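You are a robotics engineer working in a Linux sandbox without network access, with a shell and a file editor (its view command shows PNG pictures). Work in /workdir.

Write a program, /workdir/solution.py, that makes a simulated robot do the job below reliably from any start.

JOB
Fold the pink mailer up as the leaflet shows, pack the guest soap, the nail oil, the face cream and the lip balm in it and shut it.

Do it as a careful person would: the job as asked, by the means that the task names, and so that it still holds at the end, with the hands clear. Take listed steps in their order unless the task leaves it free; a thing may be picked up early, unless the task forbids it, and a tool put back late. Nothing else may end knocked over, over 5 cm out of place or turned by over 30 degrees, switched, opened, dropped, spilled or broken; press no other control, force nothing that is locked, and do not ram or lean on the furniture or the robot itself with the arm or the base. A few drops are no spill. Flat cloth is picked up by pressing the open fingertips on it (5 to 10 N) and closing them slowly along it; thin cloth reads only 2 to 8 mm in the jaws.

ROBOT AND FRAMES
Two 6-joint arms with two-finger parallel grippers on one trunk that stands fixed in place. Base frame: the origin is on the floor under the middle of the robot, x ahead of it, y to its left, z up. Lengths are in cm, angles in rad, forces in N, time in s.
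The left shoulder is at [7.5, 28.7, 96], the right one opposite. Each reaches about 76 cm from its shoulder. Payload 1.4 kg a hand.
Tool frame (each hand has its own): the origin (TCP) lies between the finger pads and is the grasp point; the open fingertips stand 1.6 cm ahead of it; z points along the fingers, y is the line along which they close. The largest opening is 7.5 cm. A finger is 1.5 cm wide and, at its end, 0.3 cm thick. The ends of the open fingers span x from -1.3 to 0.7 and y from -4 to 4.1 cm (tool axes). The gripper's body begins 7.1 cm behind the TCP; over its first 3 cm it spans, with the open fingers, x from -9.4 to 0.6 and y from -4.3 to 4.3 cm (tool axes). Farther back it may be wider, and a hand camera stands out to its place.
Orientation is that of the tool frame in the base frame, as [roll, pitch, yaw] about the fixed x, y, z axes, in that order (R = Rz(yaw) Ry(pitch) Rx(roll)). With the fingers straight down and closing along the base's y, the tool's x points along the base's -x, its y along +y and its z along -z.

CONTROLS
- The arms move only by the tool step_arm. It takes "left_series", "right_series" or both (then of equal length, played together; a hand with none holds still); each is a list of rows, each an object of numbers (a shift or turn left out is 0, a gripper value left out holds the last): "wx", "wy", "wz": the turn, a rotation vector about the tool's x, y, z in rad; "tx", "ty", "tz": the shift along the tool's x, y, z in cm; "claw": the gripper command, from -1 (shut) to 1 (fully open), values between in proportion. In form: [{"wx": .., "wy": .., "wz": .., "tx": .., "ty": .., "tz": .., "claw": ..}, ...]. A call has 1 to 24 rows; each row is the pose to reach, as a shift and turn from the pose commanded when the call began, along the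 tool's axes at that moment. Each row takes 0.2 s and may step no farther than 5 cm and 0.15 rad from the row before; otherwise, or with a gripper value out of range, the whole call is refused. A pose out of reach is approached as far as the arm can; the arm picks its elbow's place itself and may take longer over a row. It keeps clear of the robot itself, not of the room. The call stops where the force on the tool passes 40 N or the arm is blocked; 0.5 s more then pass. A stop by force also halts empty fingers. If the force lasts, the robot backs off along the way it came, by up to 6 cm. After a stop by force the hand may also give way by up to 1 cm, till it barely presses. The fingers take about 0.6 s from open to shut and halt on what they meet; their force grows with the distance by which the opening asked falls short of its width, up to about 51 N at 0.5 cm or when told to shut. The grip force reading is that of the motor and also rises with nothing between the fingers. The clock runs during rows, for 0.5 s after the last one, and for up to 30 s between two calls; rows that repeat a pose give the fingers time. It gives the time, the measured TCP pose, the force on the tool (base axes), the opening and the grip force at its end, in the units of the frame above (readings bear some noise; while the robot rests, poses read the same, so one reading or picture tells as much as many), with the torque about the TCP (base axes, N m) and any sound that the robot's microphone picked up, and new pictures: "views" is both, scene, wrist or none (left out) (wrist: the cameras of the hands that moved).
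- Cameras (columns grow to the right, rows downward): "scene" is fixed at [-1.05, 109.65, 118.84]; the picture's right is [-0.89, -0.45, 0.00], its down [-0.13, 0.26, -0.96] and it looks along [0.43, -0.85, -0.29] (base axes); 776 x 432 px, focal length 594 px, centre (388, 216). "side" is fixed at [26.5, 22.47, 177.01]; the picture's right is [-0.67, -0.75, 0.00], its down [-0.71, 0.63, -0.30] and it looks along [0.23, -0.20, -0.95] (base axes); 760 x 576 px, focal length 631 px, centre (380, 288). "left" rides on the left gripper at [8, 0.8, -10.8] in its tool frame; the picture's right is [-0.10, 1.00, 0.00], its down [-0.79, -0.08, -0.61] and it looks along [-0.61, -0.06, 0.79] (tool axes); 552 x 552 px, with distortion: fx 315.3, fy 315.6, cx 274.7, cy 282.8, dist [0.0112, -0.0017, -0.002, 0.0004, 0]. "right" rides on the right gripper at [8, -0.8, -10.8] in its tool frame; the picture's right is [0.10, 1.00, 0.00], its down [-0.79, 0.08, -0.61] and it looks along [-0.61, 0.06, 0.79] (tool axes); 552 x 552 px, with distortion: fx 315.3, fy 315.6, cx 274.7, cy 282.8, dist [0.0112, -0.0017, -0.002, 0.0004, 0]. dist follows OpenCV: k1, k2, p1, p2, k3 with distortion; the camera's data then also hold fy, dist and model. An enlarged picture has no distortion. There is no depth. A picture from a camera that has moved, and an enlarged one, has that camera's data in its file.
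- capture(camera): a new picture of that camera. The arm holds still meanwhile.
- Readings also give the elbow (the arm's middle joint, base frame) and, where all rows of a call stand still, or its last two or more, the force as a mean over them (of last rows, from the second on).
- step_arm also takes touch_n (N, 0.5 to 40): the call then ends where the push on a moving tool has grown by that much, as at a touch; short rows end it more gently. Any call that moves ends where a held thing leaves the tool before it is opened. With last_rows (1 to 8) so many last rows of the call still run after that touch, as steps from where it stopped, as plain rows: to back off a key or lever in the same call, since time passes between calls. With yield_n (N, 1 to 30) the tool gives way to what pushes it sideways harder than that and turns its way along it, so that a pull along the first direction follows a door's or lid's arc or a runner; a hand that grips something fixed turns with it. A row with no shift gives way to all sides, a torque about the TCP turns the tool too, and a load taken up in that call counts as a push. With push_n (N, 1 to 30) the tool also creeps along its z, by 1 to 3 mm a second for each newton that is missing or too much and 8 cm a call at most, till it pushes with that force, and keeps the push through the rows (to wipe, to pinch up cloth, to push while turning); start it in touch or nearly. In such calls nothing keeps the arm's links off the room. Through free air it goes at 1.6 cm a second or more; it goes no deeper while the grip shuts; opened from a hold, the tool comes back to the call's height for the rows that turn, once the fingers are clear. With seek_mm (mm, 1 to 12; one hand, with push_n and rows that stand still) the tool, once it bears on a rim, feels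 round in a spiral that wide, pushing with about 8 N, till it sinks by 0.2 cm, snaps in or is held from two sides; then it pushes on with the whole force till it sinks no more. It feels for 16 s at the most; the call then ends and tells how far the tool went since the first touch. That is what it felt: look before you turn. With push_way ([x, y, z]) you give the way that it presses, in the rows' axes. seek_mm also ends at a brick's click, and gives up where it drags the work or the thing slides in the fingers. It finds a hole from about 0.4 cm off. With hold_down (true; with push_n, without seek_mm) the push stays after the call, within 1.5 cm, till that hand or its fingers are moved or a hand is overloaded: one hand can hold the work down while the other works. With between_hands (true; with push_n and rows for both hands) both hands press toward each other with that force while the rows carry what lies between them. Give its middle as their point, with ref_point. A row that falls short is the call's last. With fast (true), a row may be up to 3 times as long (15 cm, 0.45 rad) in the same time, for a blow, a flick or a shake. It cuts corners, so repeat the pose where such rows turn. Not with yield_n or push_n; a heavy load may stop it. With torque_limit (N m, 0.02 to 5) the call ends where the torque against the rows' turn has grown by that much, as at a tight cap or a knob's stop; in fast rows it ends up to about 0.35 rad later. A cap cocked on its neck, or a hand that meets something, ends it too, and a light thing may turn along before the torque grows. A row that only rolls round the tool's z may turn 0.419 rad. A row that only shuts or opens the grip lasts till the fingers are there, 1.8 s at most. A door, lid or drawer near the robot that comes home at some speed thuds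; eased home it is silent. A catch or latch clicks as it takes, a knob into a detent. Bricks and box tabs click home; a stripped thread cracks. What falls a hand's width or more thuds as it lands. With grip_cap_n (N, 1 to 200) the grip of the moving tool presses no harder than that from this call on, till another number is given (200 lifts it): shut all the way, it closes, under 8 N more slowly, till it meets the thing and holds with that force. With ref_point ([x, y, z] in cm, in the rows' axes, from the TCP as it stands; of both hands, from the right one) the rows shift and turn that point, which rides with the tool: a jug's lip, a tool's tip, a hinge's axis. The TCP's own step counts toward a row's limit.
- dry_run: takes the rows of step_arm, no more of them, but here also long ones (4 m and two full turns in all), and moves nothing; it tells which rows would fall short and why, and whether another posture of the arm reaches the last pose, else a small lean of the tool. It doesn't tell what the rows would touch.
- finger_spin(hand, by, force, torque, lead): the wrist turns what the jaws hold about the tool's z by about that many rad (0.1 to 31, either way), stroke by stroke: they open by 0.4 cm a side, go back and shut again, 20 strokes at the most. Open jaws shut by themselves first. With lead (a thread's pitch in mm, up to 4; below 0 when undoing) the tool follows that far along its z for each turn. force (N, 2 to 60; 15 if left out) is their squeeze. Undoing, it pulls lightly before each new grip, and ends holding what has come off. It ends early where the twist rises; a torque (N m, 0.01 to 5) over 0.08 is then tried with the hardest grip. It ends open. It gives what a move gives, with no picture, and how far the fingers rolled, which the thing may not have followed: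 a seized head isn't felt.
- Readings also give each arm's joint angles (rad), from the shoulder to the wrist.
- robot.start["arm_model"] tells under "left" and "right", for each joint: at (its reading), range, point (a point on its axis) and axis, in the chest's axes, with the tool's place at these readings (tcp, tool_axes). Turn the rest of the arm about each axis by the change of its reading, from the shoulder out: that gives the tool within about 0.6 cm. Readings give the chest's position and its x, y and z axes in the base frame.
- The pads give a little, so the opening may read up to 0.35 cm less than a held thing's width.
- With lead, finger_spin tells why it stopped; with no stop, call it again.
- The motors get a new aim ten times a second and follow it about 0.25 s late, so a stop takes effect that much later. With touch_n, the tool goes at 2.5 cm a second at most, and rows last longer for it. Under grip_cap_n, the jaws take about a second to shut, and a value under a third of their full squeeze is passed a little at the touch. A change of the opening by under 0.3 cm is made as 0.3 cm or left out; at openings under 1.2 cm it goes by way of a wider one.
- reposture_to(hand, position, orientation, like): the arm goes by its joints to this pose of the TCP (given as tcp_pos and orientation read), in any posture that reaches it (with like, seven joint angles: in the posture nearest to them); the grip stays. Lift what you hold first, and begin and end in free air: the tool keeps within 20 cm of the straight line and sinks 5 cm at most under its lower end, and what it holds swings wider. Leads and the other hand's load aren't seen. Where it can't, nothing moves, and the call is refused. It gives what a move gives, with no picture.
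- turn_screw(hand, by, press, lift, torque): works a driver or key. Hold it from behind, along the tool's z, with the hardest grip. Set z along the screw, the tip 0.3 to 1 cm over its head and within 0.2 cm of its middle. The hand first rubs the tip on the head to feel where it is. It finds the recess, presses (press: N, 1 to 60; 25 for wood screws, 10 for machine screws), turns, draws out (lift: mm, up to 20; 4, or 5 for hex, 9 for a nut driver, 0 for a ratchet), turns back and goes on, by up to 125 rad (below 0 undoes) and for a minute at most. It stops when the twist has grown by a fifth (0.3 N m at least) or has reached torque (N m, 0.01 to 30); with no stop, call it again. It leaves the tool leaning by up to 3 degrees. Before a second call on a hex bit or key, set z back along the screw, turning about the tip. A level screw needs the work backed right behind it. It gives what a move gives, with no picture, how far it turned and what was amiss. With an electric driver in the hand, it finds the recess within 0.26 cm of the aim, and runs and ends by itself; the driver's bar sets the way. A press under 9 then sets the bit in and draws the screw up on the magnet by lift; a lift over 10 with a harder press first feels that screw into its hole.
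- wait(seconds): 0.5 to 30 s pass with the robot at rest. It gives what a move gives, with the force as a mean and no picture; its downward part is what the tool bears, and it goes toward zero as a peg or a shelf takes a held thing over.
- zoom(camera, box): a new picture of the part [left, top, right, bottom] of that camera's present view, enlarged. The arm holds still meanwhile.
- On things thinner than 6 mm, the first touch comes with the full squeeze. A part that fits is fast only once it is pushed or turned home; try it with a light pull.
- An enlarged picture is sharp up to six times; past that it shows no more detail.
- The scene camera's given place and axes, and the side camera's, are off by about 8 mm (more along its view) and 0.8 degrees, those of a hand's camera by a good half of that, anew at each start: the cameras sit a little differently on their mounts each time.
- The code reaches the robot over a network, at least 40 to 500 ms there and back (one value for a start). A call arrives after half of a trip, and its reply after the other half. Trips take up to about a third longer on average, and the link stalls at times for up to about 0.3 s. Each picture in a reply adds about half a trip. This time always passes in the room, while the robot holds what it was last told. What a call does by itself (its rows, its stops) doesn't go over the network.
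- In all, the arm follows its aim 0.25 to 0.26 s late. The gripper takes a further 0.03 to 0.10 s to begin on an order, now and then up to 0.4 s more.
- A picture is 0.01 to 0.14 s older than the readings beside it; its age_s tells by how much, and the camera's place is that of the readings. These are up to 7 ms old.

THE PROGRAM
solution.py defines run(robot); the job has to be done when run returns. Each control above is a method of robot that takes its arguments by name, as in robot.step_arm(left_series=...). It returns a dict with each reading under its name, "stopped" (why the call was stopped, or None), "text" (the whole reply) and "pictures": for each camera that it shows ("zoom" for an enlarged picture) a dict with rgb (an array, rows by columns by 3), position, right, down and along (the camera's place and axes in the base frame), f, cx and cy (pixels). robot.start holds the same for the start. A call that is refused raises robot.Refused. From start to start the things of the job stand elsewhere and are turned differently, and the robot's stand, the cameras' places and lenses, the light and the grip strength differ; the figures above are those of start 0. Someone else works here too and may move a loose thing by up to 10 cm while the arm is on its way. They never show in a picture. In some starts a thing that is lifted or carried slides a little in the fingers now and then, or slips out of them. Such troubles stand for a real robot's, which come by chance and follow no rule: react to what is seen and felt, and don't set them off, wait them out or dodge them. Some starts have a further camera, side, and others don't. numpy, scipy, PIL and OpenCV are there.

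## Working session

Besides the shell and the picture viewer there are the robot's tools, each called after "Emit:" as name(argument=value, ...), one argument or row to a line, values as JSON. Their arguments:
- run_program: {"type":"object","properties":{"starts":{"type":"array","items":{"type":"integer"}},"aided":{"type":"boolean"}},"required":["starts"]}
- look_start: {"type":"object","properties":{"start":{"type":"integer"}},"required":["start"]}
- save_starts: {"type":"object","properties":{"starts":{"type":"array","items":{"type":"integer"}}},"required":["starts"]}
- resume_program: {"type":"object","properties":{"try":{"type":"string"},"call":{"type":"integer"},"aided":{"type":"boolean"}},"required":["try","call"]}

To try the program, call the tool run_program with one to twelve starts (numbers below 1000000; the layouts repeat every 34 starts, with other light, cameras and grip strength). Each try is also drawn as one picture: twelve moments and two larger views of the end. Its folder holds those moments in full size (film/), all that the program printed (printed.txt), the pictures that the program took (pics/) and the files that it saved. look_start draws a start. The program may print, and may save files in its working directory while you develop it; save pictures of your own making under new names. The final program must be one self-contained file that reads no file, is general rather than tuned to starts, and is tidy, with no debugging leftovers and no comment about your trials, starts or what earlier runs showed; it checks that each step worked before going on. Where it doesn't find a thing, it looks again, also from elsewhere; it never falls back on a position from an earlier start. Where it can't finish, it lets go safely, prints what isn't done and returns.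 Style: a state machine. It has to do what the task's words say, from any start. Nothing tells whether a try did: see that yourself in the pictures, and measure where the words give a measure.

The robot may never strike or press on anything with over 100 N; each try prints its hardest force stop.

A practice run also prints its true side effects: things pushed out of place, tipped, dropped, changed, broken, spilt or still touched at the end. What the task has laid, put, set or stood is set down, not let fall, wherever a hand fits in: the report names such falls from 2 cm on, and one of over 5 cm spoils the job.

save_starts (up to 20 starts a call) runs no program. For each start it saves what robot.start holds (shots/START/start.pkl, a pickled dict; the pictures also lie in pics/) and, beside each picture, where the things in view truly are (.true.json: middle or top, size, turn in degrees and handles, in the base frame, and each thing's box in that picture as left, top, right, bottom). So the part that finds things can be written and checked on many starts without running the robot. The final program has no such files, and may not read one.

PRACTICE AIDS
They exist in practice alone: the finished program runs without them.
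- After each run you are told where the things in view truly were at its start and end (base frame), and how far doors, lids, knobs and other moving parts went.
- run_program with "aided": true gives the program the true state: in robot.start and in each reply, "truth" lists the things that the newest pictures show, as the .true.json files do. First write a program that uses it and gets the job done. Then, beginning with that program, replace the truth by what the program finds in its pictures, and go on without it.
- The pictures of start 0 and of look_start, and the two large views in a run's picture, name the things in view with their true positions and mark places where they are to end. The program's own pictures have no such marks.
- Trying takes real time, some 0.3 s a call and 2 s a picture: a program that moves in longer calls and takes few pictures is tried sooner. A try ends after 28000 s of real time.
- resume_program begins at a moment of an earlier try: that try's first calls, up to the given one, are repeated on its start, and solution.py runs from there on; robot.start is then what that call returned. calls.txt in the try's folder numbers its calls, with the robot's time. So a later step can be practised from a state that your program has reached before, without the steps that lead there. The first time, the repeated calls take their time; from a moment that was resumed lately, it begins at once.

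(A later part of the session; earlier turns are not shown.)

```bash
cd /workdir && cat src/h_bench.py src/g_plan.py dev/x.py dev/f7.py dev/f5.py
```

```text
# ---------------------------------------------------------------- working on the mailer

PARKED = {'left': np.array([-0.7, -0.25, 1.7, 1.3, np.pi / 2, 0]), 'right': np.array([-0.2, -0.25, 1.7, 1.3, np.pi / 2, 0])}


class Bench:
    """Carries out strokes on the mailer and keeps track of it."""

    def __init__(self, rig):
        self.rig = rig
        self.mailer = None
        self.holder, self.held, self.leaving = None, None, None

    def rows(self, hand, poses, openings, forces):
        q = self.rig.arms[hand].model.joints(poses)
        q = q + yielding(hand, q, forces)
        return np.c_[q, np.broadcast_to(openings, len(q))]

    def follow(self, hand, poses, openings, forces=np.zeros((1, 3))):
        """Moves a hand along poses at which it pushes with these forces; a hand that holds the card braces against them."""
        paths = {hand: self.rows(hand, poses, openings, forces)}
        if self.holder == OTHER[hand] and np.abs(forces).max() > 0:
            pose, opening, force = (part[-1:] for part in self.held)
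            paths[self.holder] = self.rows(self.holder, pose, opening, force - 0.7 * sliding(forces))
        self.rig.play(paths)

    def park(self, hand):
        if self.holder == hand:
            self.let_go()
        if np.abs(self.rig.arms[hand].aim - PARKED[hand]).max() > 0.01:
            self.rig.travel(hand, PARKED[hand], mailer=self.mailer)

    def approach(self, hand, poses, openings, park=True):
        """Brings a hand to the first of these poses, with the other hand out of the way of them all."""
        arm, other = self.rig.arms[hand], self.rig.arms[OTHER[hand]]
        q = arm.model.joints(poses)
        if park and self.holder is None and gap_between(arm_balls(arm.model, q, openings), other.balls()).min() < 6:
            self.park(other.hand)
        self.rig.travel(hand, q[0], np.ravel(openings)[0], self.mailer)

    def reach(self, stroke, hand, way):
        self.approach(hand, self.mailer.pose @ np.array([key.pose[way] for key in stroke.keys]),
                      np.array([key.opening[way] for key in stroke.keys]))

    def placed(self, legs):
        """The poses, openings and forces of legs of a stroke, in the robot's frame."""
        poses, openings, forces = map(np.concatenate, zip(*legs))
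        return self.mailer.pose @ poses, openings, forces @ self.mailer.pose[:3, :3].T

    def hold(self, hand, stroke, way):
        self.reach(stroke, hand, way)
        legs = [stroke.leg(way, k) for k in range(1, len(stroke.keys))]
        self.holder, self.held, self.leaving = hand, self.placed(legs[:stroke.pause]), self.placed(legs[stroke.pause:])
        self.follow(hand, *self.held)
        self.mailer = stroke.keys[stroke.pause].shape

    def let_go(self):
        hand, self.holder = self.holder, None
        if hand is not None:
            self.follow(hand, *self.leaving)

    def back_off(self, hand):
        """Takes a hand out of the mailer, along its fingers, from wherever a move has ended."""
        arm = self.rig.arms[hand]
        opening = min(arm.jaws + 2, WIDE) if arm.jaws < 1.5 else arm.jaws
        rows = self.rows(hand, arm.pose @ shift(z=-np.r_[0, 0, 0, 0:8]), opening, 0 * EZ)
        rows = rows[np.logical_and.accumulate(joint_room(rows[:, :6]) > 0)]
        if len(rows):
            with contextlib.suppress(Trouble):
                self.rig.play({hand: rows})

    def make(self, stroke, plan):
        self.let_go()
        if plan.hold is not None:
            self.hold(OTHER[plan.hand], *plan.hold)
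        else:
            self.park(OTHER[plan.hand])
        self.reach(stroke, plan.hand, plan.way)
        try:
            self.play(stroke, plan.hand, plan.way)
        except Trouble:
            self.back_off(plan.hand)
            self.let_go()
            raise

    def play(self, stroke, hand, way):
        """Goes through a stroke's keys; at steered ones, the hand is led on by as much as it lags."""
        legs, lead, last_lead = [], np.zeros(3), np.zeros(3)
        for k, key in list(enumerate(stroke.keys))[1:]:
            legs.append(stroke.leg(way, k))
            last = key is stroke.keys[-1]
            held = key.held if last else stroke.keys[k + 1].held
            if last or held != key.held or key.dwell or key.steered:
                poses, openings, forces = self.placed(legs)
                lead = lead * key.steered
                leads = np.linspace(last_lead, lead, len(legs[0][0]) + 1)[np.minimum(np.arange(len(poses)) + 1, len(legs[0][0]))]
                self.follow(hand, shift(*leads.T) @ poses, openings, forces)
                self.mailer, legs, last_lead = key.shape.changed(place=self.mailer.place, lying=key.shape.lying), [], lead
            if key.dwell or key.steered:
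                lag = self.lag(hand, poses[-1], forces[-1])
                lead = capped(lead + 0.7 * lag * key.steered, 2.0)
                if key.dwell > 3 and lag @ unit(forces[-1]) > 0.2:
                    last_lead = lead = last_lead + min(lag @ unit(forces[-1]), 1.2) * unit(forces[-1])
                    self.follow(hand, shift(*lead) @ poses[-1:], openings[-1:], forces[-1:])
                if key.dwell >= 1:
                    self.rig.wait(key.dwell - 0.5)
            if held != key.held:
                self.park(OTHER[hand])

    def lag(self, hand, pose, force):
        """How far a hand is short of a pose; it must have met the card about there."""
        lag = tip_of(pose) - tip_of(self.rig.arms[hand].loaded_pose(force))
        if np.linalg.norm(lag) > 2.5 or lag @ unit(force) < -1.6:
            raise Trouble(f'the {hand} hand has lost the card')
        return lag

    def slide_paths(self, goal):
        """Series of places over which the mailer gets to a goal without meeting anything."""
        room, start = self.rig.room, self.mailer.place
        allowed = room.conflicts(self.mailer, start)
        for attempt in range(200):
            stops = start + np.r_[0, np.sort(self.rig.random.random(2)), 1][:, None] * (goal - start)
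            stops[1:3] += self.rig.random.normal([-5, 3, 0], [4, 6, 0.1], (2, 3)) * min(attempt / 30, 1)
            size = np.linalg.norm(np.diff(stops, axis=0) * [1, 1, 20], axis=1)
            path = subdivided(stops, np.ceil(size / 1.5))
            if (room.conflicts(self.mailer, path) <= (allowed + 2) * (np.arange(len(path)) < 3)).all():
                yield path

    def slides(self, goals):
        """Paths to the goals, best first, and then paths that go only part of the way."""
        for share, goal in itertools.product((1.0, 0.55, 0.3), goals[:6]):
            for path in itertools.islice(self.slide_paths(goal), 3):
                yield np.r_[[self.mailer.place], path[:int(np.ceil(share * len(path)))]]

    def carry(self, goals):
        """Takes the mailer by its front wall toward one of the goals."""
        self.let_go()
        stroke = taking_front(self.mailer, self.rig.random).leave()
        planner = Planner(self.rig, stroke)
        for path in self.slides(goals):
            places, clear, grips = shift(z=0.3) @ on_table(path), planner.poses[:, :1], planner.poses[:, 2:3]
            poses = np.concatenate([places[0] @ clear, places[::3] @ grips, places[-1] @ clear], 1)
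            choices = []
            for hand, arm in self.rig.arms.items():
                q = arm.model.joints(poses)
                balls = arm_balls(arm.model, q, 3.5)
                card = self.mailer.distance(apply(self.mailer.pose @ inv(places[::3]), balls[:, 1:-1])) - BALL_RADII
                gaps = np.minimum(planner.room_gaps(balls).min(1), card[..., BEHIND_TIP >= 20].min((1, 2)))
                scores = worth([ease(q).min(1) / 0.2, gaps / 1.5, 1.5 - np.abs(np.diff(q, axis=1)).max((1, 2))]) + planner.merits
                choices.append((scores.max(), hand, scores.argmax()))
            score, hand, row = max(choices)
            if np.isfinite(score):
                way, leaving, stroke.keys = planner.ways[row], stroke.keys[2:], stroke.keys[:3]
                self.park(OTHER[hand])
                self.approach(hand, poses[row], 3.5)
                self.play(stroke, hand, way)
                self.follow(hand, places @ grips[row], 0.0)
                self.mailer, stroke.keys = self.mailer.changed(place=path[-1]), leaving
                self.play(stroke, hand, way)
                return True
        return False

    def _draggers(self, hand, path, count=300):
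        """Ways for shut fingertips to ride on the flat blank along a path: their scores, points, poses and balls."""
        rig, model = self.rig, self.rig.arms[hand].model
        points = rig.random.permutation(FACE_POINT[cdist(FACE_POINT, RIM_POINT[RIM_CUT]).min(1) > 2])[:count] + CARD * EZ
        points = points[self.mailer.distance(apply(self.mailer.pose, points)) < 0.3]
        tips = np.swapaxes(apply(on_table(path), points), 0, 1)
        bearing = np.arctan2(tips[..., 1] - 30 * SIDE[hand], tips[..., 0] - 6) / DEG
        pitch = rig.random.uniform(-25, 5, (len(points), 1)) - np.clip(np.hypot(tips[..., 1] - 30 * SIDE[hand], tips[..., 0] - 6).max(1, keepdims=True) - 44, 0, 8)
        poses = hand_pose(tips.reshape(-1, 3), bearing.ravel(), 0, np.broadcast_to(pitch, bearing.shape).ravel()).reshape(*bearing.shape, 4, 4)
        q = model.joints(poses)
        balls = arm_balls(model, q, 0.0)
        card = self.mailer.distance(apply(self.mailer.pose @ inv(on_table(path)), balls)) - BALL_RADII
        room = np.minimum(np.where(BEHIND_TIP < 6, 9, np.minimum(card, rig.room.gaps(balls))).min(-1), body_gap(balls)).min(1)
        scores = worth([ease(q, 0.7).min(1) / 0.2, room / 1.5, (rig.room.depth[grid_cells(tips)].min(1) - 1.5) / 2])
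        return [part[np.isfinite(scores)][:60] for part in (scores, points, poses, balls)]

    def drag(self, goals):
        """Both hands press lightly on the flat blank and slide it toward one of the goals."""
        self.let_go()
        for path in self.slides(goals):
            left, right = (self._draggers(hand, path) for hand in SIDE)
            scores = left[0][:, None] + right[0] + worth([(cdist(left[1], right[1]) - 12) / 12])
            for i, j in np.transpose(np.unravel_index(np.argsort(-scores, None), scores.shape))[:300]:
                if np.isfinite(scores[i, j]) and all(gap_between(a, b) > 3 for a, b in zip(left[3][i], right[3][j])):
                    self._slide({'left': left[2][i], 'right': right[2][j]})
                    self.mailer = self.mailer.changed(place=path[-1])
                    return True
        return False

    def _slide(self, tracks):
        paths = {}
        for hand, track in tracks.items():
            self.approach(hand, shift(z=3) @ track[:1], 0.0, park=hand == 'left')
            pull = 3.3 * unit(np.gradient(track[:, :3, 3], axis=0)) - 5 * EZ
            landing = shift(z=[2, 1.2, 0.6, 0.2, 0, 0, 0])
            pressing = np.outer([0, 0, 0, 0, 0, 2.5, 5], -EZ)
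            q = self.rig.arms[hand].model.joints(np.r_[landing @ track[0], track, landing[::-1] @ track[-1], [shift(z=3.5) @ track[-1]]])
            paths[hand] = np.c_[q + yielding(hand, q, np.r_[pressing, pull, pressing[::-1], [0 * EZ]]), np.zeros(len(q))]
        self.rig.play(paths)

    def perform(self, design, *details):
        """Makes a stroke, after moving the mailer if the hands cannot work well where it is."""
        for least in (-0.9, -1.2, -1.6, -np.inf, -np.inf):
            stroke = design(self.mailer, self.rig.random, *details)
            planner = Planner(self.rig, stroke)
            plan = planner.plan(self.mailer.place)
            if plan is None or plan.score < least:
                goals = [other.place for other in planner.other_places() if plan is None or other.score > plan.score + 0.4]
                if goals and (self.mailer['front'] > 45 and self.carry(goals) or self.drag(goals)):
                    self.look()
                    continue
            if plan is not None:
                return self.make(stroke, plan)
        raise Trouble('the hands cannot get at the mailer')


# ---------------------------------------------------------------- planning

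HOLD_TWIST = 13.0  # N cm that a hold bears for each cm between its fingers


def sliding(forces):
    """What is left of pushes on the card after the friction that they cause themselves."""
    level = forces * [1, 1, 0]
    return unit(level) * np.maximum(np.linalg.norm(level, axis=-1) + 0.4 * np.minimum(forces[..., 2], 0), 0)[..., None]


def worth(margins):
    """Rates margins that are scaled so that 1 is plenty; any that is used up rules a choice out."""
    margins = np.nan_to_num(np.array(np.broadcast_arrays(*margins)), nan=-1.0)
    return np.where(margins.min(0) > 0, -(np.maximum(1 - margins, 0)**2).sum(0), -np.inf)


@dataclasses.dataclass
class Plan:
    """A hand and a way for a stroke, and the stroke and way with which the other hand holds the card."""
    score: float
    place: np.ndarray
    hand: str
    way: int
    hold: tuple


class Planner:
    """Chooses among the ways of one stroke, wherever the mailer lies."""

    def __init__(self, rig, stroke):
        self.rig, self.stroke, self.held = rig, stroke, stroke.keys[0].held
        merits = worth([stroke.gaps / 1.2]) - stroke.costs
        self.ways = np.argsort(-merits)[:min(np.isfinite(merits).sum(), 3000)]
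        self.merits = merits[self.ways]
        self.poses, self.openings, self.forces = (
            np.stack([getattr(key, part)[self.ways] for key in stroke.keys], 1) for part in ('pose', 'opening', 'force'))
        self.hold = stroke.holding() if self.held else None

    def room_gaps(self, balls):
        """Gaps to the room and the robot; the fingers may touch the bare table."""
        gaps = self.rig.room.gaps(balls)
        touching = (gaps >= balls[..., 2] - BALL_RADII - TABLE - 0.01) & (gaps > -0.1) & (BEHIND_TIP < 6)
        return np.minimum(np.where(touching, 9.0, gaps).min(-1), body_gap(balls))

    def wrist_gaps(self, balls, place, keys):
        """Gaps between the card and the wrist or forearm, which are given for each of these keys."""
        behind = (BEHIND_TIP >= 20) & (BEHIND_TIP <= 30)
        balls = apply(self.stroke.mailer.pose @ inv(on_table(place)), balls[..., behind, :])
        return np.min([(key.shape.distance(balls[:, k]) - BALL_RADII[behind]).min(1) for k, key in enumerate(keys)], 0) + 0.5

    def _workers(self, hand, place, most):
        """The best ways for a hand on its own: their scores, numbers and balls."""
        model, count = self.rig.arms[hand].model, len(self.stroke.keys)
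        rows = np.arange(len(self.ways))
        for key in (0, -1, count // 3, 2 * count // 3):
            rows = rows[ease(model.joints(on_table(place) @ self.poses[rows, key])) > 0.04]
        rows = rows[:20 * most]
        q = model.joints(on_table(place) @ self.poses[rows])
        told = q + yielding(hand, q, self.forces[rows] @ on_table(place)[:3, :3].T)
        room = np.minimum(ease(q), joint_room(told) + 0.03).min(1)
        good = (room > 0.04) & (np.abs(np.diff(q, axis=1)).max((1, 2)) < 1.5)
        rows, room = rows[good], room[good]
        balls, told = (arm_balls(model, angles[good], self.openings[rows]) for angles in (q, told))
        gaps = np.min([self.room_gaps(balls).min(1), body_gap(told).min(1), self.wrist_gaps(balls, place, self.stroke.keys)], 0)
        scores = worth([room / 0.2, gaps / 1.5]) + self.merits[rows]
        held = [key.held for key in self.stroke.keys]
        return [(scores[k], rows[k], np.r_[balls[k, held], told[k, held]]) for k in np.argsort(-scores)[:most] if np.isfinite(scores[k])]

    def _holders(self, hand, place, most):
        """Holds that a hand can take on its own: their scores, ways and balls."""
        model, first, last = self.rig.arms[hand].model, self.hold.keys[0], self.hold.keys[self.hold.pause]
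        ways = np.flatnonzero(self.hold.gaps > 0.3)[:3000]
        above, poses = on_table(place) @ first.pose[ways], on_table(place) @ last.pose[ways]
        room = np.minimum(*(ease(model.joints(ends), 0.6) for ends in (above, shift(z=-3) @ poses)))
        rows = np.flatnonzero((room > 0.02) & (self.rig.room.depth[grid_cells(poses[:, :3, 3])] > 1 + last.opening[ways] / 2))
        rows = rows[np.argsort(-np.minimum(room[rows], 0.2), kind='stable')[:most]]
        ways, q = ways[rows], model.joints(poses[rows])
        told, openings = q + yielding(hand, q, last.force[ways]), last.opening[ways]
        balls, room = arm_balls(model, q, openings), np.fmin(room[rows], joint_room(told))
        keys = self.stroke.keys[::2]
        gaps = np.minimum(self.hold.gaps[ways], self.wrist_gaps(np.repeat(balls[:, None], len(keys), 1), place, keys))
        margins = [room / 0.2, self.room_gaps(balls) / 1.5, gaps / 2.0, (body_gap(arm_balls(model, told, openings)) - 0.5) / 2.5]
        return worth(margins) - self.hold.costs[ways], ways, balls

    def plan(self, place, effort=12):
        """The best plan with the mailer at a place, or None."""
        best = None
        for hand in SIDE:
            workers = self._workers(hand, place, effort)
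            if workers and self.held:
                hold_scores, holds, hold_balls = self._holders(OTHER[hand], place, 25 * effort)
                poses, openings = (getattr(self.hold.keys[self.hold.pause], part)[holds] for part in ('pose', 'opening'))
                if not np.isfinite(hold_scores).any():
                    continue
            for score, row, balls in workers:
                hold = None
                if best is not None and score < best.score:
                    break
                if self.held:
                    levers = self.poses[row, :, :3, 3] - poses[:, None, :3, 3]
                    strain = np.abs(np.cross(levers, sliding(self.forces[row]))[..., 2]).max(1) / (HOLD_TWIST * np.maximum(openings, 2))
                    scores = hold_scores + 0.6 * worth([1 - strain])
                    scores[gap_between(hold_balls, balls[len(balls) // 2]) < 1.5] = -np.inf
                    free = np.isfinite(scores)
                    scores[free] += worth([(gap_between(hold_balls[free], balls) - 1.5) / 3])
                    score, hold = score + scores.max(), (self.hold, holds[scores.argmax()])
                if np.isfinite(score) and (best is None or score > best.score):
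                    best = Plan(score, place, hand, self.ways[row], hold)
        return best

    def other_places(self, wanted=8):
        """Plans with the mailer moved to where there is room for it, the best first."""
        mailer, random, room = self.stroke.mailer, self.rig.random, self.rig.room
        places = random.uniform([24, -4, -130 * DEG], [54, 36, 150 * DEG], (5000, 3))
        places = places[room.conflicts(mailer, places, 3, 1.0) == 0]
        costs = (np.abs(places[:, 2] - mailer.place[2]) / 5 + np.abs(places[:, 2] - 20 * DEG) / 8
                 + np.linalg.norm(places[:, :2] - mailer.place[:2], axis=1) / 150
                 + np.linalg.norm(places[:, :2] - [34, 4], axis=1) / 80)
        plans = []
        for k in np.argsort(costs + random.uniform(0, 0.3, len(costs)))[:500]:
            plan = self.plan(places[k], 4)
            if plan is not None:
                plans.append((plan.score - costs[k], plan))
                if sum(plan.score > -0.6 for _, plan in plans) + len(plans) / 5 > wanted:
                    break
        return [plan for _, plan in sorted(plans, key=lambda entry: -entry[0])]

import traceback, time, base64, zlib
def calibrate(rig, cal, hand, count):
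    arm=rig.arms[hand]; views=[]
    target=apply(on_table(cal.places[-1]),np.array([[5.,0,0]]))[0]
    for far in (32,38,45,55,70):
        q=rig.viewpoints(hand,target,(far-10,far))
        if len(q)>200: break
    chosen=[arm.aim]
    for k in range(count):
        d=np.linalg.norm((q[:,None]-np.array(chosen))*[1,1,1,1,1,.6],axis=2).min(1); chosen.append(q[d.argmax()])
    chosen=chosen[1:]
    while chosen:
        g=chosen.pop(int(np.argmin([np.abs(c-arm.aim).max() for c in chosen])))
        rig.travel(hand,g,WIDE,margin=3); arm.lags.append((arm.told-arm.q)*arm.way)
        v=rig.view(hand); ok=cal.add(v); views.append(v)
        log(' ',hand,ok,round(cal.misfit),pp(cal.places[-1]),'track',(arm.pose-arm.aimed_pose)[:3,3])
    return views
def full_truth(b): return sum((zoom(b.rig.robot,c,b.mailer.pose[:3,3]+[0,0,5],60).get('truth') or [] for c in ['scene','side'][:1+b.side]),[])
def tip_force(a):
    M=np.array([yielding(a.hand,a.q,e) for e in np.eye(3)]).T; w=1/np.array([.3,.6,.5,.4,.4,.4])
    return np.linalg.lstsq(np.r_[M*w[:,None],.0005*np.eye(3)],np.r_[(a.aim-a.q)*w,0,0,0],rcond=None)[0]
def checkpoint(b,tag):
    d=dict(arms={h:{k:(v if k not in('model','balance') else v.__dict__) for k,v in a.__dict__.items()} for h,a in b.rig.arms.items()},room={k:v.astype(np.float16) if k!='free' else v for k,v in b.rig.room.__dict__.items() if k!='near'},mailer=b.mailer.__dict__,holder=b.holder,held=b.held,leaving=b.leaving,off=b.off,clicks=b.rig.clicks,side=b.side)
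    open(f'ck{b.rig.robot.n:03d}.txt','w').write(base64.b85encode(zlib.compress(pickle.dumps(d))).decode()); log('CHECKPOINT',b.rig.robot.n,tag)
def restore(robot,txt):
    d=min((pickle.loads(zlib.decompress(base64.b85decode(t))) for t in txt[:1 if Spy.twin else 99]),key=lambda d:sum(np.abs(x['q']-np.delete(robot.start[h+'_joint angles'],2)).sum() for h,x in d['arms'].items())); rig=Rig.__new__(Rig); rig.robot=Spy(robot); rig.random=np.random.default_rng(1); rig.reply=robot.start; rig.arms={}; rig.carrying=False; rig.clicks=d.get('clicks',0)
    for h,x in d['arms'].items():
        a=rig.arms[h]=Arm.__new__(Arm); a.__dict__.update(x); a.model=ArmModel(h,None); a.model.__dict__.update(x['model']); a.balance=WhiteBalance(); a.balance.__dict__.update(x['balance']); a.read(robot.start)
    rig.room=Room(); rig.room.__dict__.update(d['room']); rig.room.set_heights(np.where(rig.room.depth<0,-5,rig.room.heights))
    b=DevBench(rig); b.mailer=Mailer(d['mailer']['place'],d['mailer']['angles']); b.holder=d['holder']; b.held=d['held']; b.leaving=d.get('leaving') or (b.holder and [np.concatenate(p)[-2::-1] for p in zip(*d['held'])]); b.off=d['off']; b.side=d['side']; return b
class DevBench(Bench):
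    def make(b,st,p):
        log(plan_text(st,p),'call',b.rig.robot.n); Bench.make(b,st,p)
    def follow(b,hand,poses,openings,forces=np.zeros((1,3))):
        Bench.follow(b,hand,poses,openings,forces)
        if not getattr(b,'watch',1): return
        r=b.rig.robot; rep=b.rig.reply; tip=(poses[-1]@[0,0,TIP,1])[:3]; T=zoom(r,'scene',(tip+b.mailer.pose[:3,3]+[0,0,4])/2,44)['truth']; z=[t['centre'][2]-74 for t in T if t['name']=='pink mailer']
        log('     ',r.n,hand[0],pp(true_place(T)),brief(true_angles(T)),'err',np.round(((b.rig.arms[hand].pose@[0,0,TIP,1])[:3]-tip)@b.mailer.pose[:3,:3],1),'F',np.round(tip_force(b.rig.arms[hand])@b.mailer.pose[:3,:3],1),'jaw',round(rep[hand+'_opening'],2),*[l for l in rep['text'].split('\n') if 'sound' in l.lower() or 'click' in l.lower()])
    def let_go(b):
        b.watch=0; Bench.let_go(b); b.watch=1
    def look(b,tag='',n=2):
        rig=b.rig; T=full_truth(b); p=true_place(T); A=true_angles(T)
        if p is not None: P=b.off@on_table(p); p=np.array([*P[:2,3],np.arctan2(P[1,0],P[0,0])])
        b.mailer=m=b.mailer.changed(A,p); hand='right' if b.holder=='left' else 'left'; arm=rig.arms[hand]; views=[]; t=apply(m.pose,np.array([[2.,0,4]]))[0]
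        for far in (36,45,60):
            q=rig.viewpoints(hand,t,(far-10,far),m)
            if len(q)>30: break
        for k in range(n):
            q=rig.random.permutation(q); rig.travel(hand,q[np.argmin(np.abs(q[:6]-arm.aim).max(1))],WIDE,m); views.append(rig.view(hand)); pickle.dump(m.__dict__,open(f'true{rig.robot.n:03d}.pkl','wb'))
        f,sd=refine(m,views,np.r_[.5,.5,2*DEG,[3*DEG]*17],(5,3,3,2))
        log(f'{rig.robot.t:.0f}s',tag,'true',pp(p),brief(A),'| est',brief({k:f[k] for k in NAMES if k not in A}),'\n     fit',pp(f.place-m.place),brief({k:f[k]-m[k] for k in A}))
        b.mailer=m.changed({k:f[k] for k in NAMES[1:] if k not in A},f.place); checkpoint(b,tag)
def setup(robot):
    robot=Spy(robot); rig=Rig(robot); cal=Calibration({h:a.model for h,a in rig.arms.items()}); p0=true_place(robot.truth)
    views=[rig.view(h,robot.start['pictures'][h]) for h in SIDE]; cal.add(views[0])
    rig.travel('right',PARKED['right']); views+=calibrate(rig,cal,'left',7)
    for t in ((55,-15),(66,18),(48,52),(30,22)):
        t=np.array([*t,TABLE]); q=rig.viewpoints('left',t,(35,60)); c=rig.arms['left'].model.camera(q)[:,:3,3]
        rig.travel('left',q[np.argmax(unit(c-t)[:,2]+c[:,2]/100-.1*np.abs(q-rig.arms['left'].aim).max(1))],margin=3); views.append(rig.view('left')); cal.add(views[-1])
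    rig.travel('left',PARKED['left']); views+=calibrate(rig,cal,'right',8)
    for v in views: v.pose=rig.arms[v.hand].model.camera(v.q,v.way)
    b=DevBench(rig); b.mailer=Mailer(cal.places[-1]); rig.room.survey(views,b.mailer); b.off=b.mailer.pose@inv(on_table(p0)); b.side='side' in robot.start['pictures']
    log('true',pp(p0),'est',pp(b.mailer.place),'edge',-rig.room.depth[0,70]); checkpoint(b,'calibrated'); return b
def run(robot):
    try: main(robot)
    except Exception: log(traceback.format_exc()); print(traceback.format_exc()[-300:])
def main(robot):
    b=restore(robot,CK)
    for s in [(rolling_side,'left'),(rolling_side,'right'),(seating,'left','back'),(seating,'right','front')]:
        if b.rig.clicks>=4: break
        log('--',s[0].__name__,s[1:]); b.perform(*s); b.let_go(); b.look(n=1)
def stepwise(design,first):
    def d(*a):
        st=design(*a)
        for k in st.keys[first:-1]: k.dwell=k.dwell or .1
        return st
    d.__name__=design.__name__; return d
roll=stepwise(rolling_side,-9)
def next_step(m,done):
    ears=[s+e for s in SIDE for e in (' front ear',' back ear')]
    if max(m[e] for e in ears)<40:
        if m['front']<20: return turning_page,
        if m['front']<74: return raising_front,150,20
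        if m['back']<70: return raising_back,152,20
    for e in ears:
        if m[e]<70: return folding_ear,e,143,10
    for s in SIDE:
        if m[s+' outer']<15: return tilting,s,60
    for s in ((raising_front,96,1),(raising_back,96,1)):
        if s not in done: return s
    for s in SIDE:
        if (roll,s) not in done: return roll,s
def main(robot):
    b=restore(robot,CK) if 'CK' in globals() else setup(robot); done=[]
    while (s:=next_step(b.mailer,done)) and done.count(s)<(5 if s[0] is turning_page else 2):
        log('--',s[0].__name__,s[1:]); done.append(s)
        try: b.perform(*s)
        except Trouble as t: log('TROUBLE',t)
        b.look(n=1)
    print(len(done),brief({n:b.mailer[n] for n in NAMES}))
```

```bash
cd /workdir && cat src/b_box.py && cat src/e_rig.py && cat dev/zs.py rs.sh mk.sh lg.sh && ls
```

```text
# ---------------------------------------------------------------- the mailer

CARD = 0.3
HALF_DEPTH, HALF_WIDTH = 5.68, 9.33
WALLS, FLAP = ('front', 'back'), ('outer', 'top', 'inner')
YIELD = np.array([0.8, 1.1, 0])  # N cm at which each cm of a crease along u or v gives way


def _arc(u, v, radius, first, last, count):
    return [(u + radius * np.cos(a), v + radius * np.sin(a)) for a in np.linspace(first, last, count) * DEG]


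def _both_halves(half):
    return half + [(u, -v) for u, v in half[::-1] if abs(v) > 1e-6]


def _make_panels():
    """For each panel of the flat blank: its parent, a point and the axis of its crease, and its outline."""
    panels = {
        'base': (None, (0, 0), (1, 0), _both_halves([(-5.68, 9.33), (5.68, 9.33)])),
        'front': ('base', (-5.68, 0), (0, 1),
                  _both_halves([(-5.68, 9.0), (-11.43, 9.0)] + _arc(-11.43, 0, 1.05, 90, 0, 4))),
        'back': ('base', (5.68, 0), (0, -1), _both_halves([(5.68, 9.0), (11.4, 9.0)])),
        'lid': ('back', (11.4, 0), (0, -1), _both_halves([(11.4, 8.2), (22.3, 8.2)])),
        'tuck': ('lid', (22.3, 0), (0, -1), _both_halves([(22.3, 7.73)] + _arc(25.25, 5.53, 2.2, 90, 0, 5)))}
    ear = [(6.0, 9.0), (6.0, 13.75), (6.4, 14.22), (9.65, 14.22), (11.05, 11.7), (11.25, 9.0)]
    wing = [(11.65, 8.2), (12.1, 9.65), (13.0, 10.85), (14.4, 12.0), (16.25, 13.07), (19.93, 13.07), (21.65, 8.2)]
    for side, s in SIDE.items():
        for name, parent, crease, outline in (
                ('front ear', 'front', 9.0, [(-u, v) for u, v in ear]),
                ('back ear', 'back', 9.0, ear),
                ('outer', 'base', 9.33, [(-5.78, 9.33), (5.78, 9.33), (5.78, 15.15), (-5.78, 15.15)]),
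                ('top', f'{side} outer', 15.15, [(-5.38, 15.15), (5.38, 15.15), (5.35, 15.85), (-5.35, 15.85)]),
                ('inner', f'{side} top', 15.85, [(-5.35, 15.85), (5.35, 15.85), (5.05, 21.37), (4.0, 21.37), (3.8, 21.7),
                                                (2.1, 21.7), (1.9, 21.37), (-1.9, 21.37), (-2.1, 21.7), (-3.8, 21.7),
                                                (-4.0, 21.37), (-5.05, 21.37)]),
                ('wing', 'lid', 8.2, wing)):
            panels[f'{side} {name}'] = (parent, (0, s * crease), (s, 0), [(u, s * v) for u, v in outline])
    return panels


PANELS = _make_panels()
NAMES = list(PANELS)
PARENT = [NAMES.index(p[0]) if p[0] else -1 for p in PANELS.values()]
CREASE_AT = np.array([(*p[1], 0.0) for p in PANELS.values()])
CREASE_AXIS = np.array([(*p[2], 0.0) for p in PANELS.values()])
OUTLINES = [np.array([(u, v, 0.0) for u, v in p[3]]) for p in PANELS.values()]
CREASE_MOMENT = {name: np.ptp(outline[np.abs((outline - at) @ np.cross(axis, EZ)) < 0.01] @ (axis * YIELD))
                 for name, outline, at, axis in list(zip(NAMES, OUTLINES, CREASE_AT, CREASE_AXIS))[1:]}
HULLS = [ConvexHull(outline[:, :2]).equations for outline in OUTLINES]


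def _ancestry():
    """[i, j] tells whether panel i moves with the crease of panel j."""
    moves = np.eye(len(NAMES), dtype=bool)
    for i in range(1, len(NAMES)):
        moves[i] |= moves[PARENT[i]]
    return moves


def _panel_chart():
    chart = np.full((1000, 1000), 255, np.uint8)
    for i, outline in enumerate(OUTLINES):
        cv2.fillPoly(chart, [np.round((outline[:, :2] + [15, 25]) * 320).astype(np.int32)], i, shift=4)
    return chart


MOVES_WITH = _ancestry()
PANEL_CHART = _panel_chart()


def panel_at(points):
    """The number of the panel at these points of the flat blank; 255 off it."""
    cell = np.clip(np.nan_to_num((points[..., :2] + [15, 25]) * 20 + 0.5), 0, 999).astype(int)
    return PANEL_CHART[cell[..., 1], cell[..., 0]]


def _rim_samples(spacing=0.5):
    """Points along all outlines: their panel, place, outward direction, and whether they lie on a cut edge."""
    rows = []
    for i, outline in enumerate(OUTLINES):
        ends = np.roll(outline, -1, 0)
        winding = np.sign(np.cross(outline, ends)[:, 2].sum())
        for a, b in zip(outline, ends):
            count = int(np.linalg.norm(b - a) / spacing)
            outward = winding * np.cross(unit(b - a), EZ)
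            rows += [(i, a + (b - a) * (k + 0.5) / count, outward) for k in range(count)]
    panel, point, outward = map(np.array, zip(*rows))
    return panel, point, outward, panel_at(point + 0.12 * outward) == 255


def _face_samples():
    points = np.array([(u, v, 0.0) for u in np.arange(-11.3, 28) for v in np.arange(-21.0, 22)])
    panel = panel_at(points)
    return np.r_[panel[panel != 255], RIM_PANEL[RIM_CUT]], np.r_[points[panel != 255], RIM_POINT[RIM_CUT]]


RIM_PANEL, RIM_POINT, RIM_OUT, RIM_CUT = _rim_samples()
FACE_PANEL, FACE_POINT = _face_samples()


class Mailer:
    """The mailer's place (x, y, yaw), its creases' angles (in degrees when indexed) and the panel that it lies on."""

    def __init__(self, place, angles=None, lying='base'):
        self.place = np.array(place, float)
        self.lying = lying
        self.angles = np.zeros(len(NAMES)) if angles is None else np.array(angles, float)

    def __getitem__(self, name):
        return self.angles[NAMES.index(name)] / DEG

    def rolled(self, side):
        return self[f'{side} outer'] > 80 and sum(self[f'{side} {part}'] for part in FLAP) > 258

    def changed(self, angles=(), place=None, lying='base'):
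        other = Mailer(self.place if place is None else place, self.angles, lying)
        for name, angle in dict(angles).items():
            other.angles[NAMES.index(name)] = angle * DEG
        return other

    @property
    def pose(self):
        return on_table(self.place)

    def frames(self):
        """For each panel, the pose that takes it from the flat blank to where it is."""
        folds = np.tile(np.eye(4), (len(NAMES), 1, 1))
        folds[:, :3, :3] = Rotation.from_rotvec(CREASE_AXIS * self.angles[:, None]).as_matrix()
        folds[:, :3, 3] = CREASE_AT - np.einsum('nij,nj->ni', folds[:, :3, :3], CREASE_AT)
        for i in range(1, len(NAMES)):
            folds[i] = folds[PARENT[i]] @ folds[i]
        return self.pose @ shift(z=CARD / 2) @ inv(folds[NAMES.index(self.lying)]) @ folds

    def frame(self, name):
        """One panel's pose in the mailer's own frame."""
        return inv(self.pose) @ self.frames()[NAMES.index(name)]

    def points(self):
        """Points all over the card."""
        return apply(self.frames()[FACE_PANEL], FACE_POINT[:, None])[:, 0]

    def distance(self, points, panels=NAMES):
        """How far points are from the card."""
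        flat = np.ascontiguousarray(points.reshape(-1, 3).T, np.float32)
        nearest = np.full(flat.shape[1], np.inf, np.float32)
        for name, back, hull in zip(NAMES, inv(self.frames()), HULLS):
            if name in panels:
                planes = np.r_[back[2:3], hull @ back[[0, 1, 3]]].astype(np.float32)
                beyond = planes[:, :3] @ flat + planes[:, 3:]
                nearest = np.minimum(nearest, beyond[0]**2 + np.maximum(beyond[1:].max(0), 0)**2)
        return np.sqrt(nearest).reshape(points.shape[:-1]) - CARD / 2

    def by_crease(self, name, along, radius, angle=None, behind=0.0):
        """A point of the mailer's frame on a panel folded to an angle, or so far behind its outer face."""
        i = NAMES.index(name)
        shape = self if angle is None else self.changed({name: angle})
        flat = CREASE_AT[i] + np.multiply.outer(along, np.abs(CREASE_AXIS[i])) + radius * np.cross(EZ, CREASE_AXIS[i])
        return apply(inv(self.pose) @ shape.frames()[i], np.atleast_2d(flat - (behind + CARD / 2) * EZ))


# ---------------------------------------------------------------- moving

class Arm:
    """One arm's model and what it was last told."""

    def __init__(self, hand, start):
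        self.hand = hand
        self.read(start)
        picture = start['pictures'][hand]
        camera = shift(*picture['position'])
        camera[:3, :3] = Rotation.from_matrix(np.array([picture[k] for k in ('right', 'down', 'along')]).T).as_matrix()
        self.model = ArmModel(hand, inv(tool_pose(hand, self.q)) @ camera)
        self.balance = WhiteBalance()
        self.lags = [np.array([0.25, 0.84, 0.49, 0.55, 0.46, 0.44]) * DEG]
        self.opening = self.jaws
        self.forget_aim()

    def read(self, reply):
        pose = shift(*reply[f'{self.hand}_tcp_pos'])
        pose[:3, :3] = Rotation.from_euler('xyz', reply[f'{self.hand}_orientation']).as_matrix()
        self.q = joint_angles(self.hand, pose)
        if np.isnan(self.q).any():
            self.q = np.delete(reply[f'{self.hand}_joint angles'], 2)
        self.jaws = reply[f'{self.hand}_opening']

    def forget_aim(self):
        self.aim, self.told, self.way, self.adrift = self.q, self.q, np.zeros(6), True

    @property
    def pose(self):
        return self.model.tool(self.q, self.way)

    def loaded_pose(self, force):
        return self.model.tool(self.q - UNREAD_GIVE * yielding(self.hand, self.q, force), self.way)

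    @property
    def aimed_pose(self):
        return self.model.tool(self.aim)

    def balls(self):
        return arm_balls(self.model, self.q, self.jaws)

    def orders(self, path):
        """The angles to ask for along a path: each joint is led by as much as its friction holds it back."""
        lead = np.median(self.lags, 0) - self.model.errors[ArmModel.BACKLASH]
        orders = []
        for q in path:
            self.way = np.where(np.abs(q - self.aim) > 2e-4, np.sign(q - self.aim), self.way)
            self.aim = q
            orders.append(np.clip(q + lead * self.way, JOINT_LOW + 0.01, JOINT_HIGH - 0.01))
        return np.array(orders)


def strides(poses):
    """The shift and the turn from each pose to the next."""
    six = as_six(inv(poses[:-1]) @ poses[1:])
    return np.linalg.norm(six[:, :3], axis=1), np.linalg.norm(six[:, 3:], axis=1)


def subdivided(rows, counts):
    """The rows after the first, with each step cut into so many equal ones."""
    return np.concatenate([np.linspace(a, b, int(n) + 1)[1:] for a, b, n in zip(rows[:-1], rows[1:], counts)])


class Rig:
    """Moves the arms along true poses and takes views."""

    def __init__(self, robot):
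        self.robot = robot
        self.arms = {hand: Arm(hand, robot.start) for hand in SIDE}
        self.room = Room()
        self.random = np.random.default_rng(0)
        self.reply = robot.start
        self.carrying, self.clicks = False, 0

    def note(self, reply):
        self.reply = reply
        self.clicks += sum(line.count('click') for line in reply['text'].splitlines() if line.startswith('heard'))
        for arm in self.arms.values():
            arm.read(reply)

    def view(self, hand, picture=None):
        arm = self.arms[hand]
        picture = picture or self.robot.capture(camera=hand)['pictures'][hand]
        balls = np.r_[np.c_[arm.balls(), BALL_RADII + 0.35][BEHIND_TIP < 10],
                      np.c_[self.arms[OTHER[hand]].balls(), BALL_RADII + 0.5]]
        return View(picture, arm.balance, hand, arm.q, arm.way, arm.model.camera(arm.q, arm.way), balls)

    def wait(self, seconds):
        self.note(self.robot.wait(seconds=float(seconds)))

    def play(self, paths):
        """Runs paths of rows (six joint angles and the opening), one for each hand that moves."""
        length, orders = max(len(path) for path in paths.values()), {}
        for hand, path in paths.items():
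            path = np.asarray(path)[np.minimum(np.arange(length), len(path) - 1)]
            if joint_room(path[:, :6]).min() < -0.03:
                raise Trouble(f'the {hand} arm cannot reach')
            orders[hand] = np.c_[self.arms[hand].orders(path[:, :6]), path[:, 6]]
        orders = {hand: orders.get(hand, np.tile([*arm.told, arm.opening], (length, 1))) for hand, arm in self.arms.items()}
        while any(len(rows) for rows in orders.values()):
            orders = self.step(orders)

    def step(self, orders):
        """Makes one call out of the first of these orders and returns those that are left."""
        orders = {hand: np.r_[[[*self.arms[hand].told, self.arms[hand].opening]], rows] for hand, rows in orders.items()}
        far, turned = np.max([strides(tool_pose(hand, rows[:, :6])) for hand, rows in orders.items()], 0)
        orders = {hand: subdivided(rows, np.ceil(np.maximum(far / 4.6, turned / 0.14) + 1e-6)) for hand, rows in orders.items()}
        series, done = {}, 24
        for hand, rows in orders.items():
            arm, rows = self.arms[hand], rows[:done]
            moves = as_six(inv(tool_pose(hand, arm.told)) @ tool_pose(hand, rows[:, :6]))
            claws = np.clip(2 * rows[:, 6] / WIDE - 1, -1, 1)
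            series[f'{hand}_series'] = [dict(zip(('tx', 'ty', 'tz', 'wx', 'wy', 'wz', 'claw'), map(float, row)))
                                        for row in np.c_[moves, claws]]
            arm.told, arm.opening = rows[-1, :6], rows[-1, 6]
        self.note(self.robot.step_arm(**series))
        if self.reply['stopped'] or 'hand out of reach' in self.reply['text']:
            lost_touch = re.search(r'row (\d+).*held thing left', self.reply['stopped'] or '')
            if self.carrying or not lost_touch:
                for arm in self.arms.values():
                    arm.forget_aim()
                raise Trouble(f'a move was cut short: {self.reply["stopped"] or "out of reach"}')
            done = int(lost_touch[1]) - 1
            for arm in self.arms.values():
                arm.told = arm.q
        return {hand: rows[done:] for hand, rows in orders.items()}

    def clearance(self, hand, q, opening, mailer=None):
        """For each posture, the smallest gap to the room, the other arm and the card."""
        balls = arm_balls(self.arms[hand].model, q, opening)
        gap = np.min([self.room.gaps(balls).min(-1), body_gap(balls), gap_between(balls, self.arms[OTHER[hand]].balls()) - 1.5], 0)
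        if mailer is not None:
            gap = np.minimum(gap, (mailer.distance(balls) - BALL_RADII).min(-1))
        return gap

    def detour(self, hand, ends, size):
        """Random postures between two ends: the hand draws back from each, and swings out by about this much."""
        model = self.arms[hand].model
        up, back = self.random.uniform(0, [[8], [10]], (2, 2)) * self.random.integers(0, 2, (2, 2))
        drawn = shift(z=up) @ model.tool(ends) @ shift(z=-back)
        near = model.joints(drawn)
        far = model.joints(shift(*size * (self.random.normal(0, 6, (2, 3)) + [-5, 3 * SIDE[hand], 7]).T) @ drawn)
        far = far + self.random.uniform(0, 0.4) * (far[::-1] - far) * self.random.integers(0, 2, (2, 1))
        vias = np.r_[near[:1], far, near[1:]]
        return np.r_[ends[:1], np.clip(vias[np.isfinite(vias).all(1)], JOINT_LOW + 0.06, JOINT_HIGH - 0.06), ends[1:]]

    def route(self, hand, goal, opening, mailer=None, margin=1.5):
        """A path of joint angles through free air to the goal."""
        if joint_room(goal) < 0:
            raise Trouble(f'the {hand} arm cannot reach')
        ends = np.array([self.arms[hand].aim, goal])
        end_gaps = self.clearance(hand, ends, opening, mailer)
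        best, shortest, attempts = None, np.inf, 1500
        for attempt in itertools.takewhile(lambda count: count < attempts, itertools.count()):
            stops = self.detour(hand, ends, self.random.uniform(0, min(0.4 + attempt / 40, 1.8))) if attempt else ends
            fine = np.r_[stops[:1], subdivided(stops, [12] * (len(stops) - 1))]
            far, turned = strides(tool_pose(hand, fine))
            time = np.r_[0, np.cumsum(np.maximum(far / 3.0, turned / 0.11) + 1e-6)]
            if time[-1] < shortest:
                ticks = np.linspace(0, time[-1], 2 * int(np.ceil(time[-1])) + 1)
                path = np.array([np.interp(ticks, time, column) for column in fine.T]).T
                needed = np.minimum(margin, np.minimum(end_gaps[0] + 0.3 * ticks, end_gaps[1] + 0.3 * ticks[::-1]) - 0.3)
                if (self.clearance(hand, path, opening, mailer) >= needed).all():
                    best, shortest, attempts = path[2::2], time[-1], min(attempts, attempt + 25 * bool(attempt))
        if best is None:
            raise Trouble(f'the {hand} arm finds no free way')
        return best

    def travel(self, hand, goal, opening=None, mailer=None, margin=1.5):
        opening = self.arms[hand].opening if opening is None else opening
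        path = self.route(hand, goal, opening, mailer, margin)
        path = np.r_[path, path[-1:]]
        self.play({hand: np.c_[path, np.full(len(path), opening)]})
        self.anchor(hand)

    def anchor(self, hand):
        """Rows count from the pose last commanded; after one fell short, that pose is set anew."""
        arm = self.arms[hand]
        if arm.adrift:
            pose = tool_pose(hand, arm.told)
            with contextlib.suppress(self.robot.Refused):
                self.note(self.robot.reposture_to(
                    hand=hand, position=pose[:3, 3].tolist(), like=np.insert(arm.told, 2, 0).tolist(),
                    orientation=Rotation.from_matrix(pose[:3, :3]).as_euler('xyz').tolist()))
                arm.adrift = False

    def viewpoints(self, hand, target, distances, mailer=None, margin=4.0, count=1500):
        """Free postures from which the hand's camera sees the target over the fingers."""
        model = self.arms[hand].model
        bearing = np.arctan2(target[1] - 30 * SIDE[hand], target[0] - 6)
        pitch, lean, roll = self.random.uniform([-60, -40, -100], [25, 40, 100], (count, 3)).T * DEG
        tools = turn(EZ, bearing) @ turn(EY, pitch) @ turn(EX, lean) @ turn(EZ, roll) @ DOWN
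        sight = self.random.uniform(*distances, (count, 1)) * unit(np.array([0, -0.25, 1]))
        aimed = apply(tools @ model.camera_mount, sight[:, None])[:, 0]
        q = model.joints(shift(*(target - aimed).T) @ tools)
        q = q[ease(q) > 0.1]
        return q[self.clearance(hand, q, WIDE, mailer) > margin]
# python dev/zs.py COLS W RUN:call,call RUN:call ...  -> pics/sheet.png of the pictures taken at these calls
import sys,glob
from PIL import Image, ImageDraw
cols,w=int(sys.argv[1]),int(sys.argv[2]); fs=[]
for a in sys.argv[3:]:
    r,cs=a.split(':'); r=sorted(glob.glob(f'/workdir/runs/{r}*'),key=len)[0]
    calls=[int(l.split()[0]) for l in open(r+'/calls.txt') if l.split()[-1] in('zoom','capture')]
    g=sorted((f for f in glob.glob(r+'/pics/*.png') if int(f.split('/')[-1].split('_')[0])),key=lambda f:int(f.split('/')[-1].split('_')[0]))
    m=dict(zip(calls[::-1],g[::-1]))
    for c in cs.split(','):
        lo,hi=map(int,(c+'-'+c).split('-')[:2]); fs+=[(f'{r[14:]}:{k}',m[k]) for k in range(lo,hi+1) if k in m]
ims=[Image.open(f).convert('RGB') for _,f in fs]; h=max(int(i.size[1]*w/i.size[0]) for i in ims)
W=Image.new('RGB',(w*cols,h*-(-len(ims)//cols)))
for k,((t,f),i) in enumerate(zip(fs,ims)):
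    i=i.resize((w,int(i.size[1]*w/i.size[0])),Image.LANCZOS); ImageDraw.Draw(i).text((3,3),t,fill='yellow'); W.paste(i,(k%cols*w,k//cols*h))
W.save('/workdir/pics/sheet.png'); print(len(ims))
#!/bin/bash
# ./rs.sh "RUN:CALL RUN:CALL" file...   builds a solution.py that resumes from one of these checkpoints
cd /workdir; L=$1; shift; ./mk.sh dev/x.py "$@"; echo "CK=[" >> solution.py
for k in $L; do echo "r'''$(cat runs/${k%:*}/ck$(printf %03d ${k#*:}).txt)'''," >> solution.py; done; echo "]" >> solution.py
#!/bin/bash
cd /workdir; cat src/[a-j]_*.py dev/dbg.py "$@" > solution.py
#!/bin/bash
cd /workdir; N=$(ls runs | tail -1 | cut -c1-3); for d in runs/${1:-$N}_*; do echo "== $d"; cat $d/log.txt; done
dev
lg.sh
mk.sh
pics
rs.sh
runs
shots
solution.py
src
start0
```

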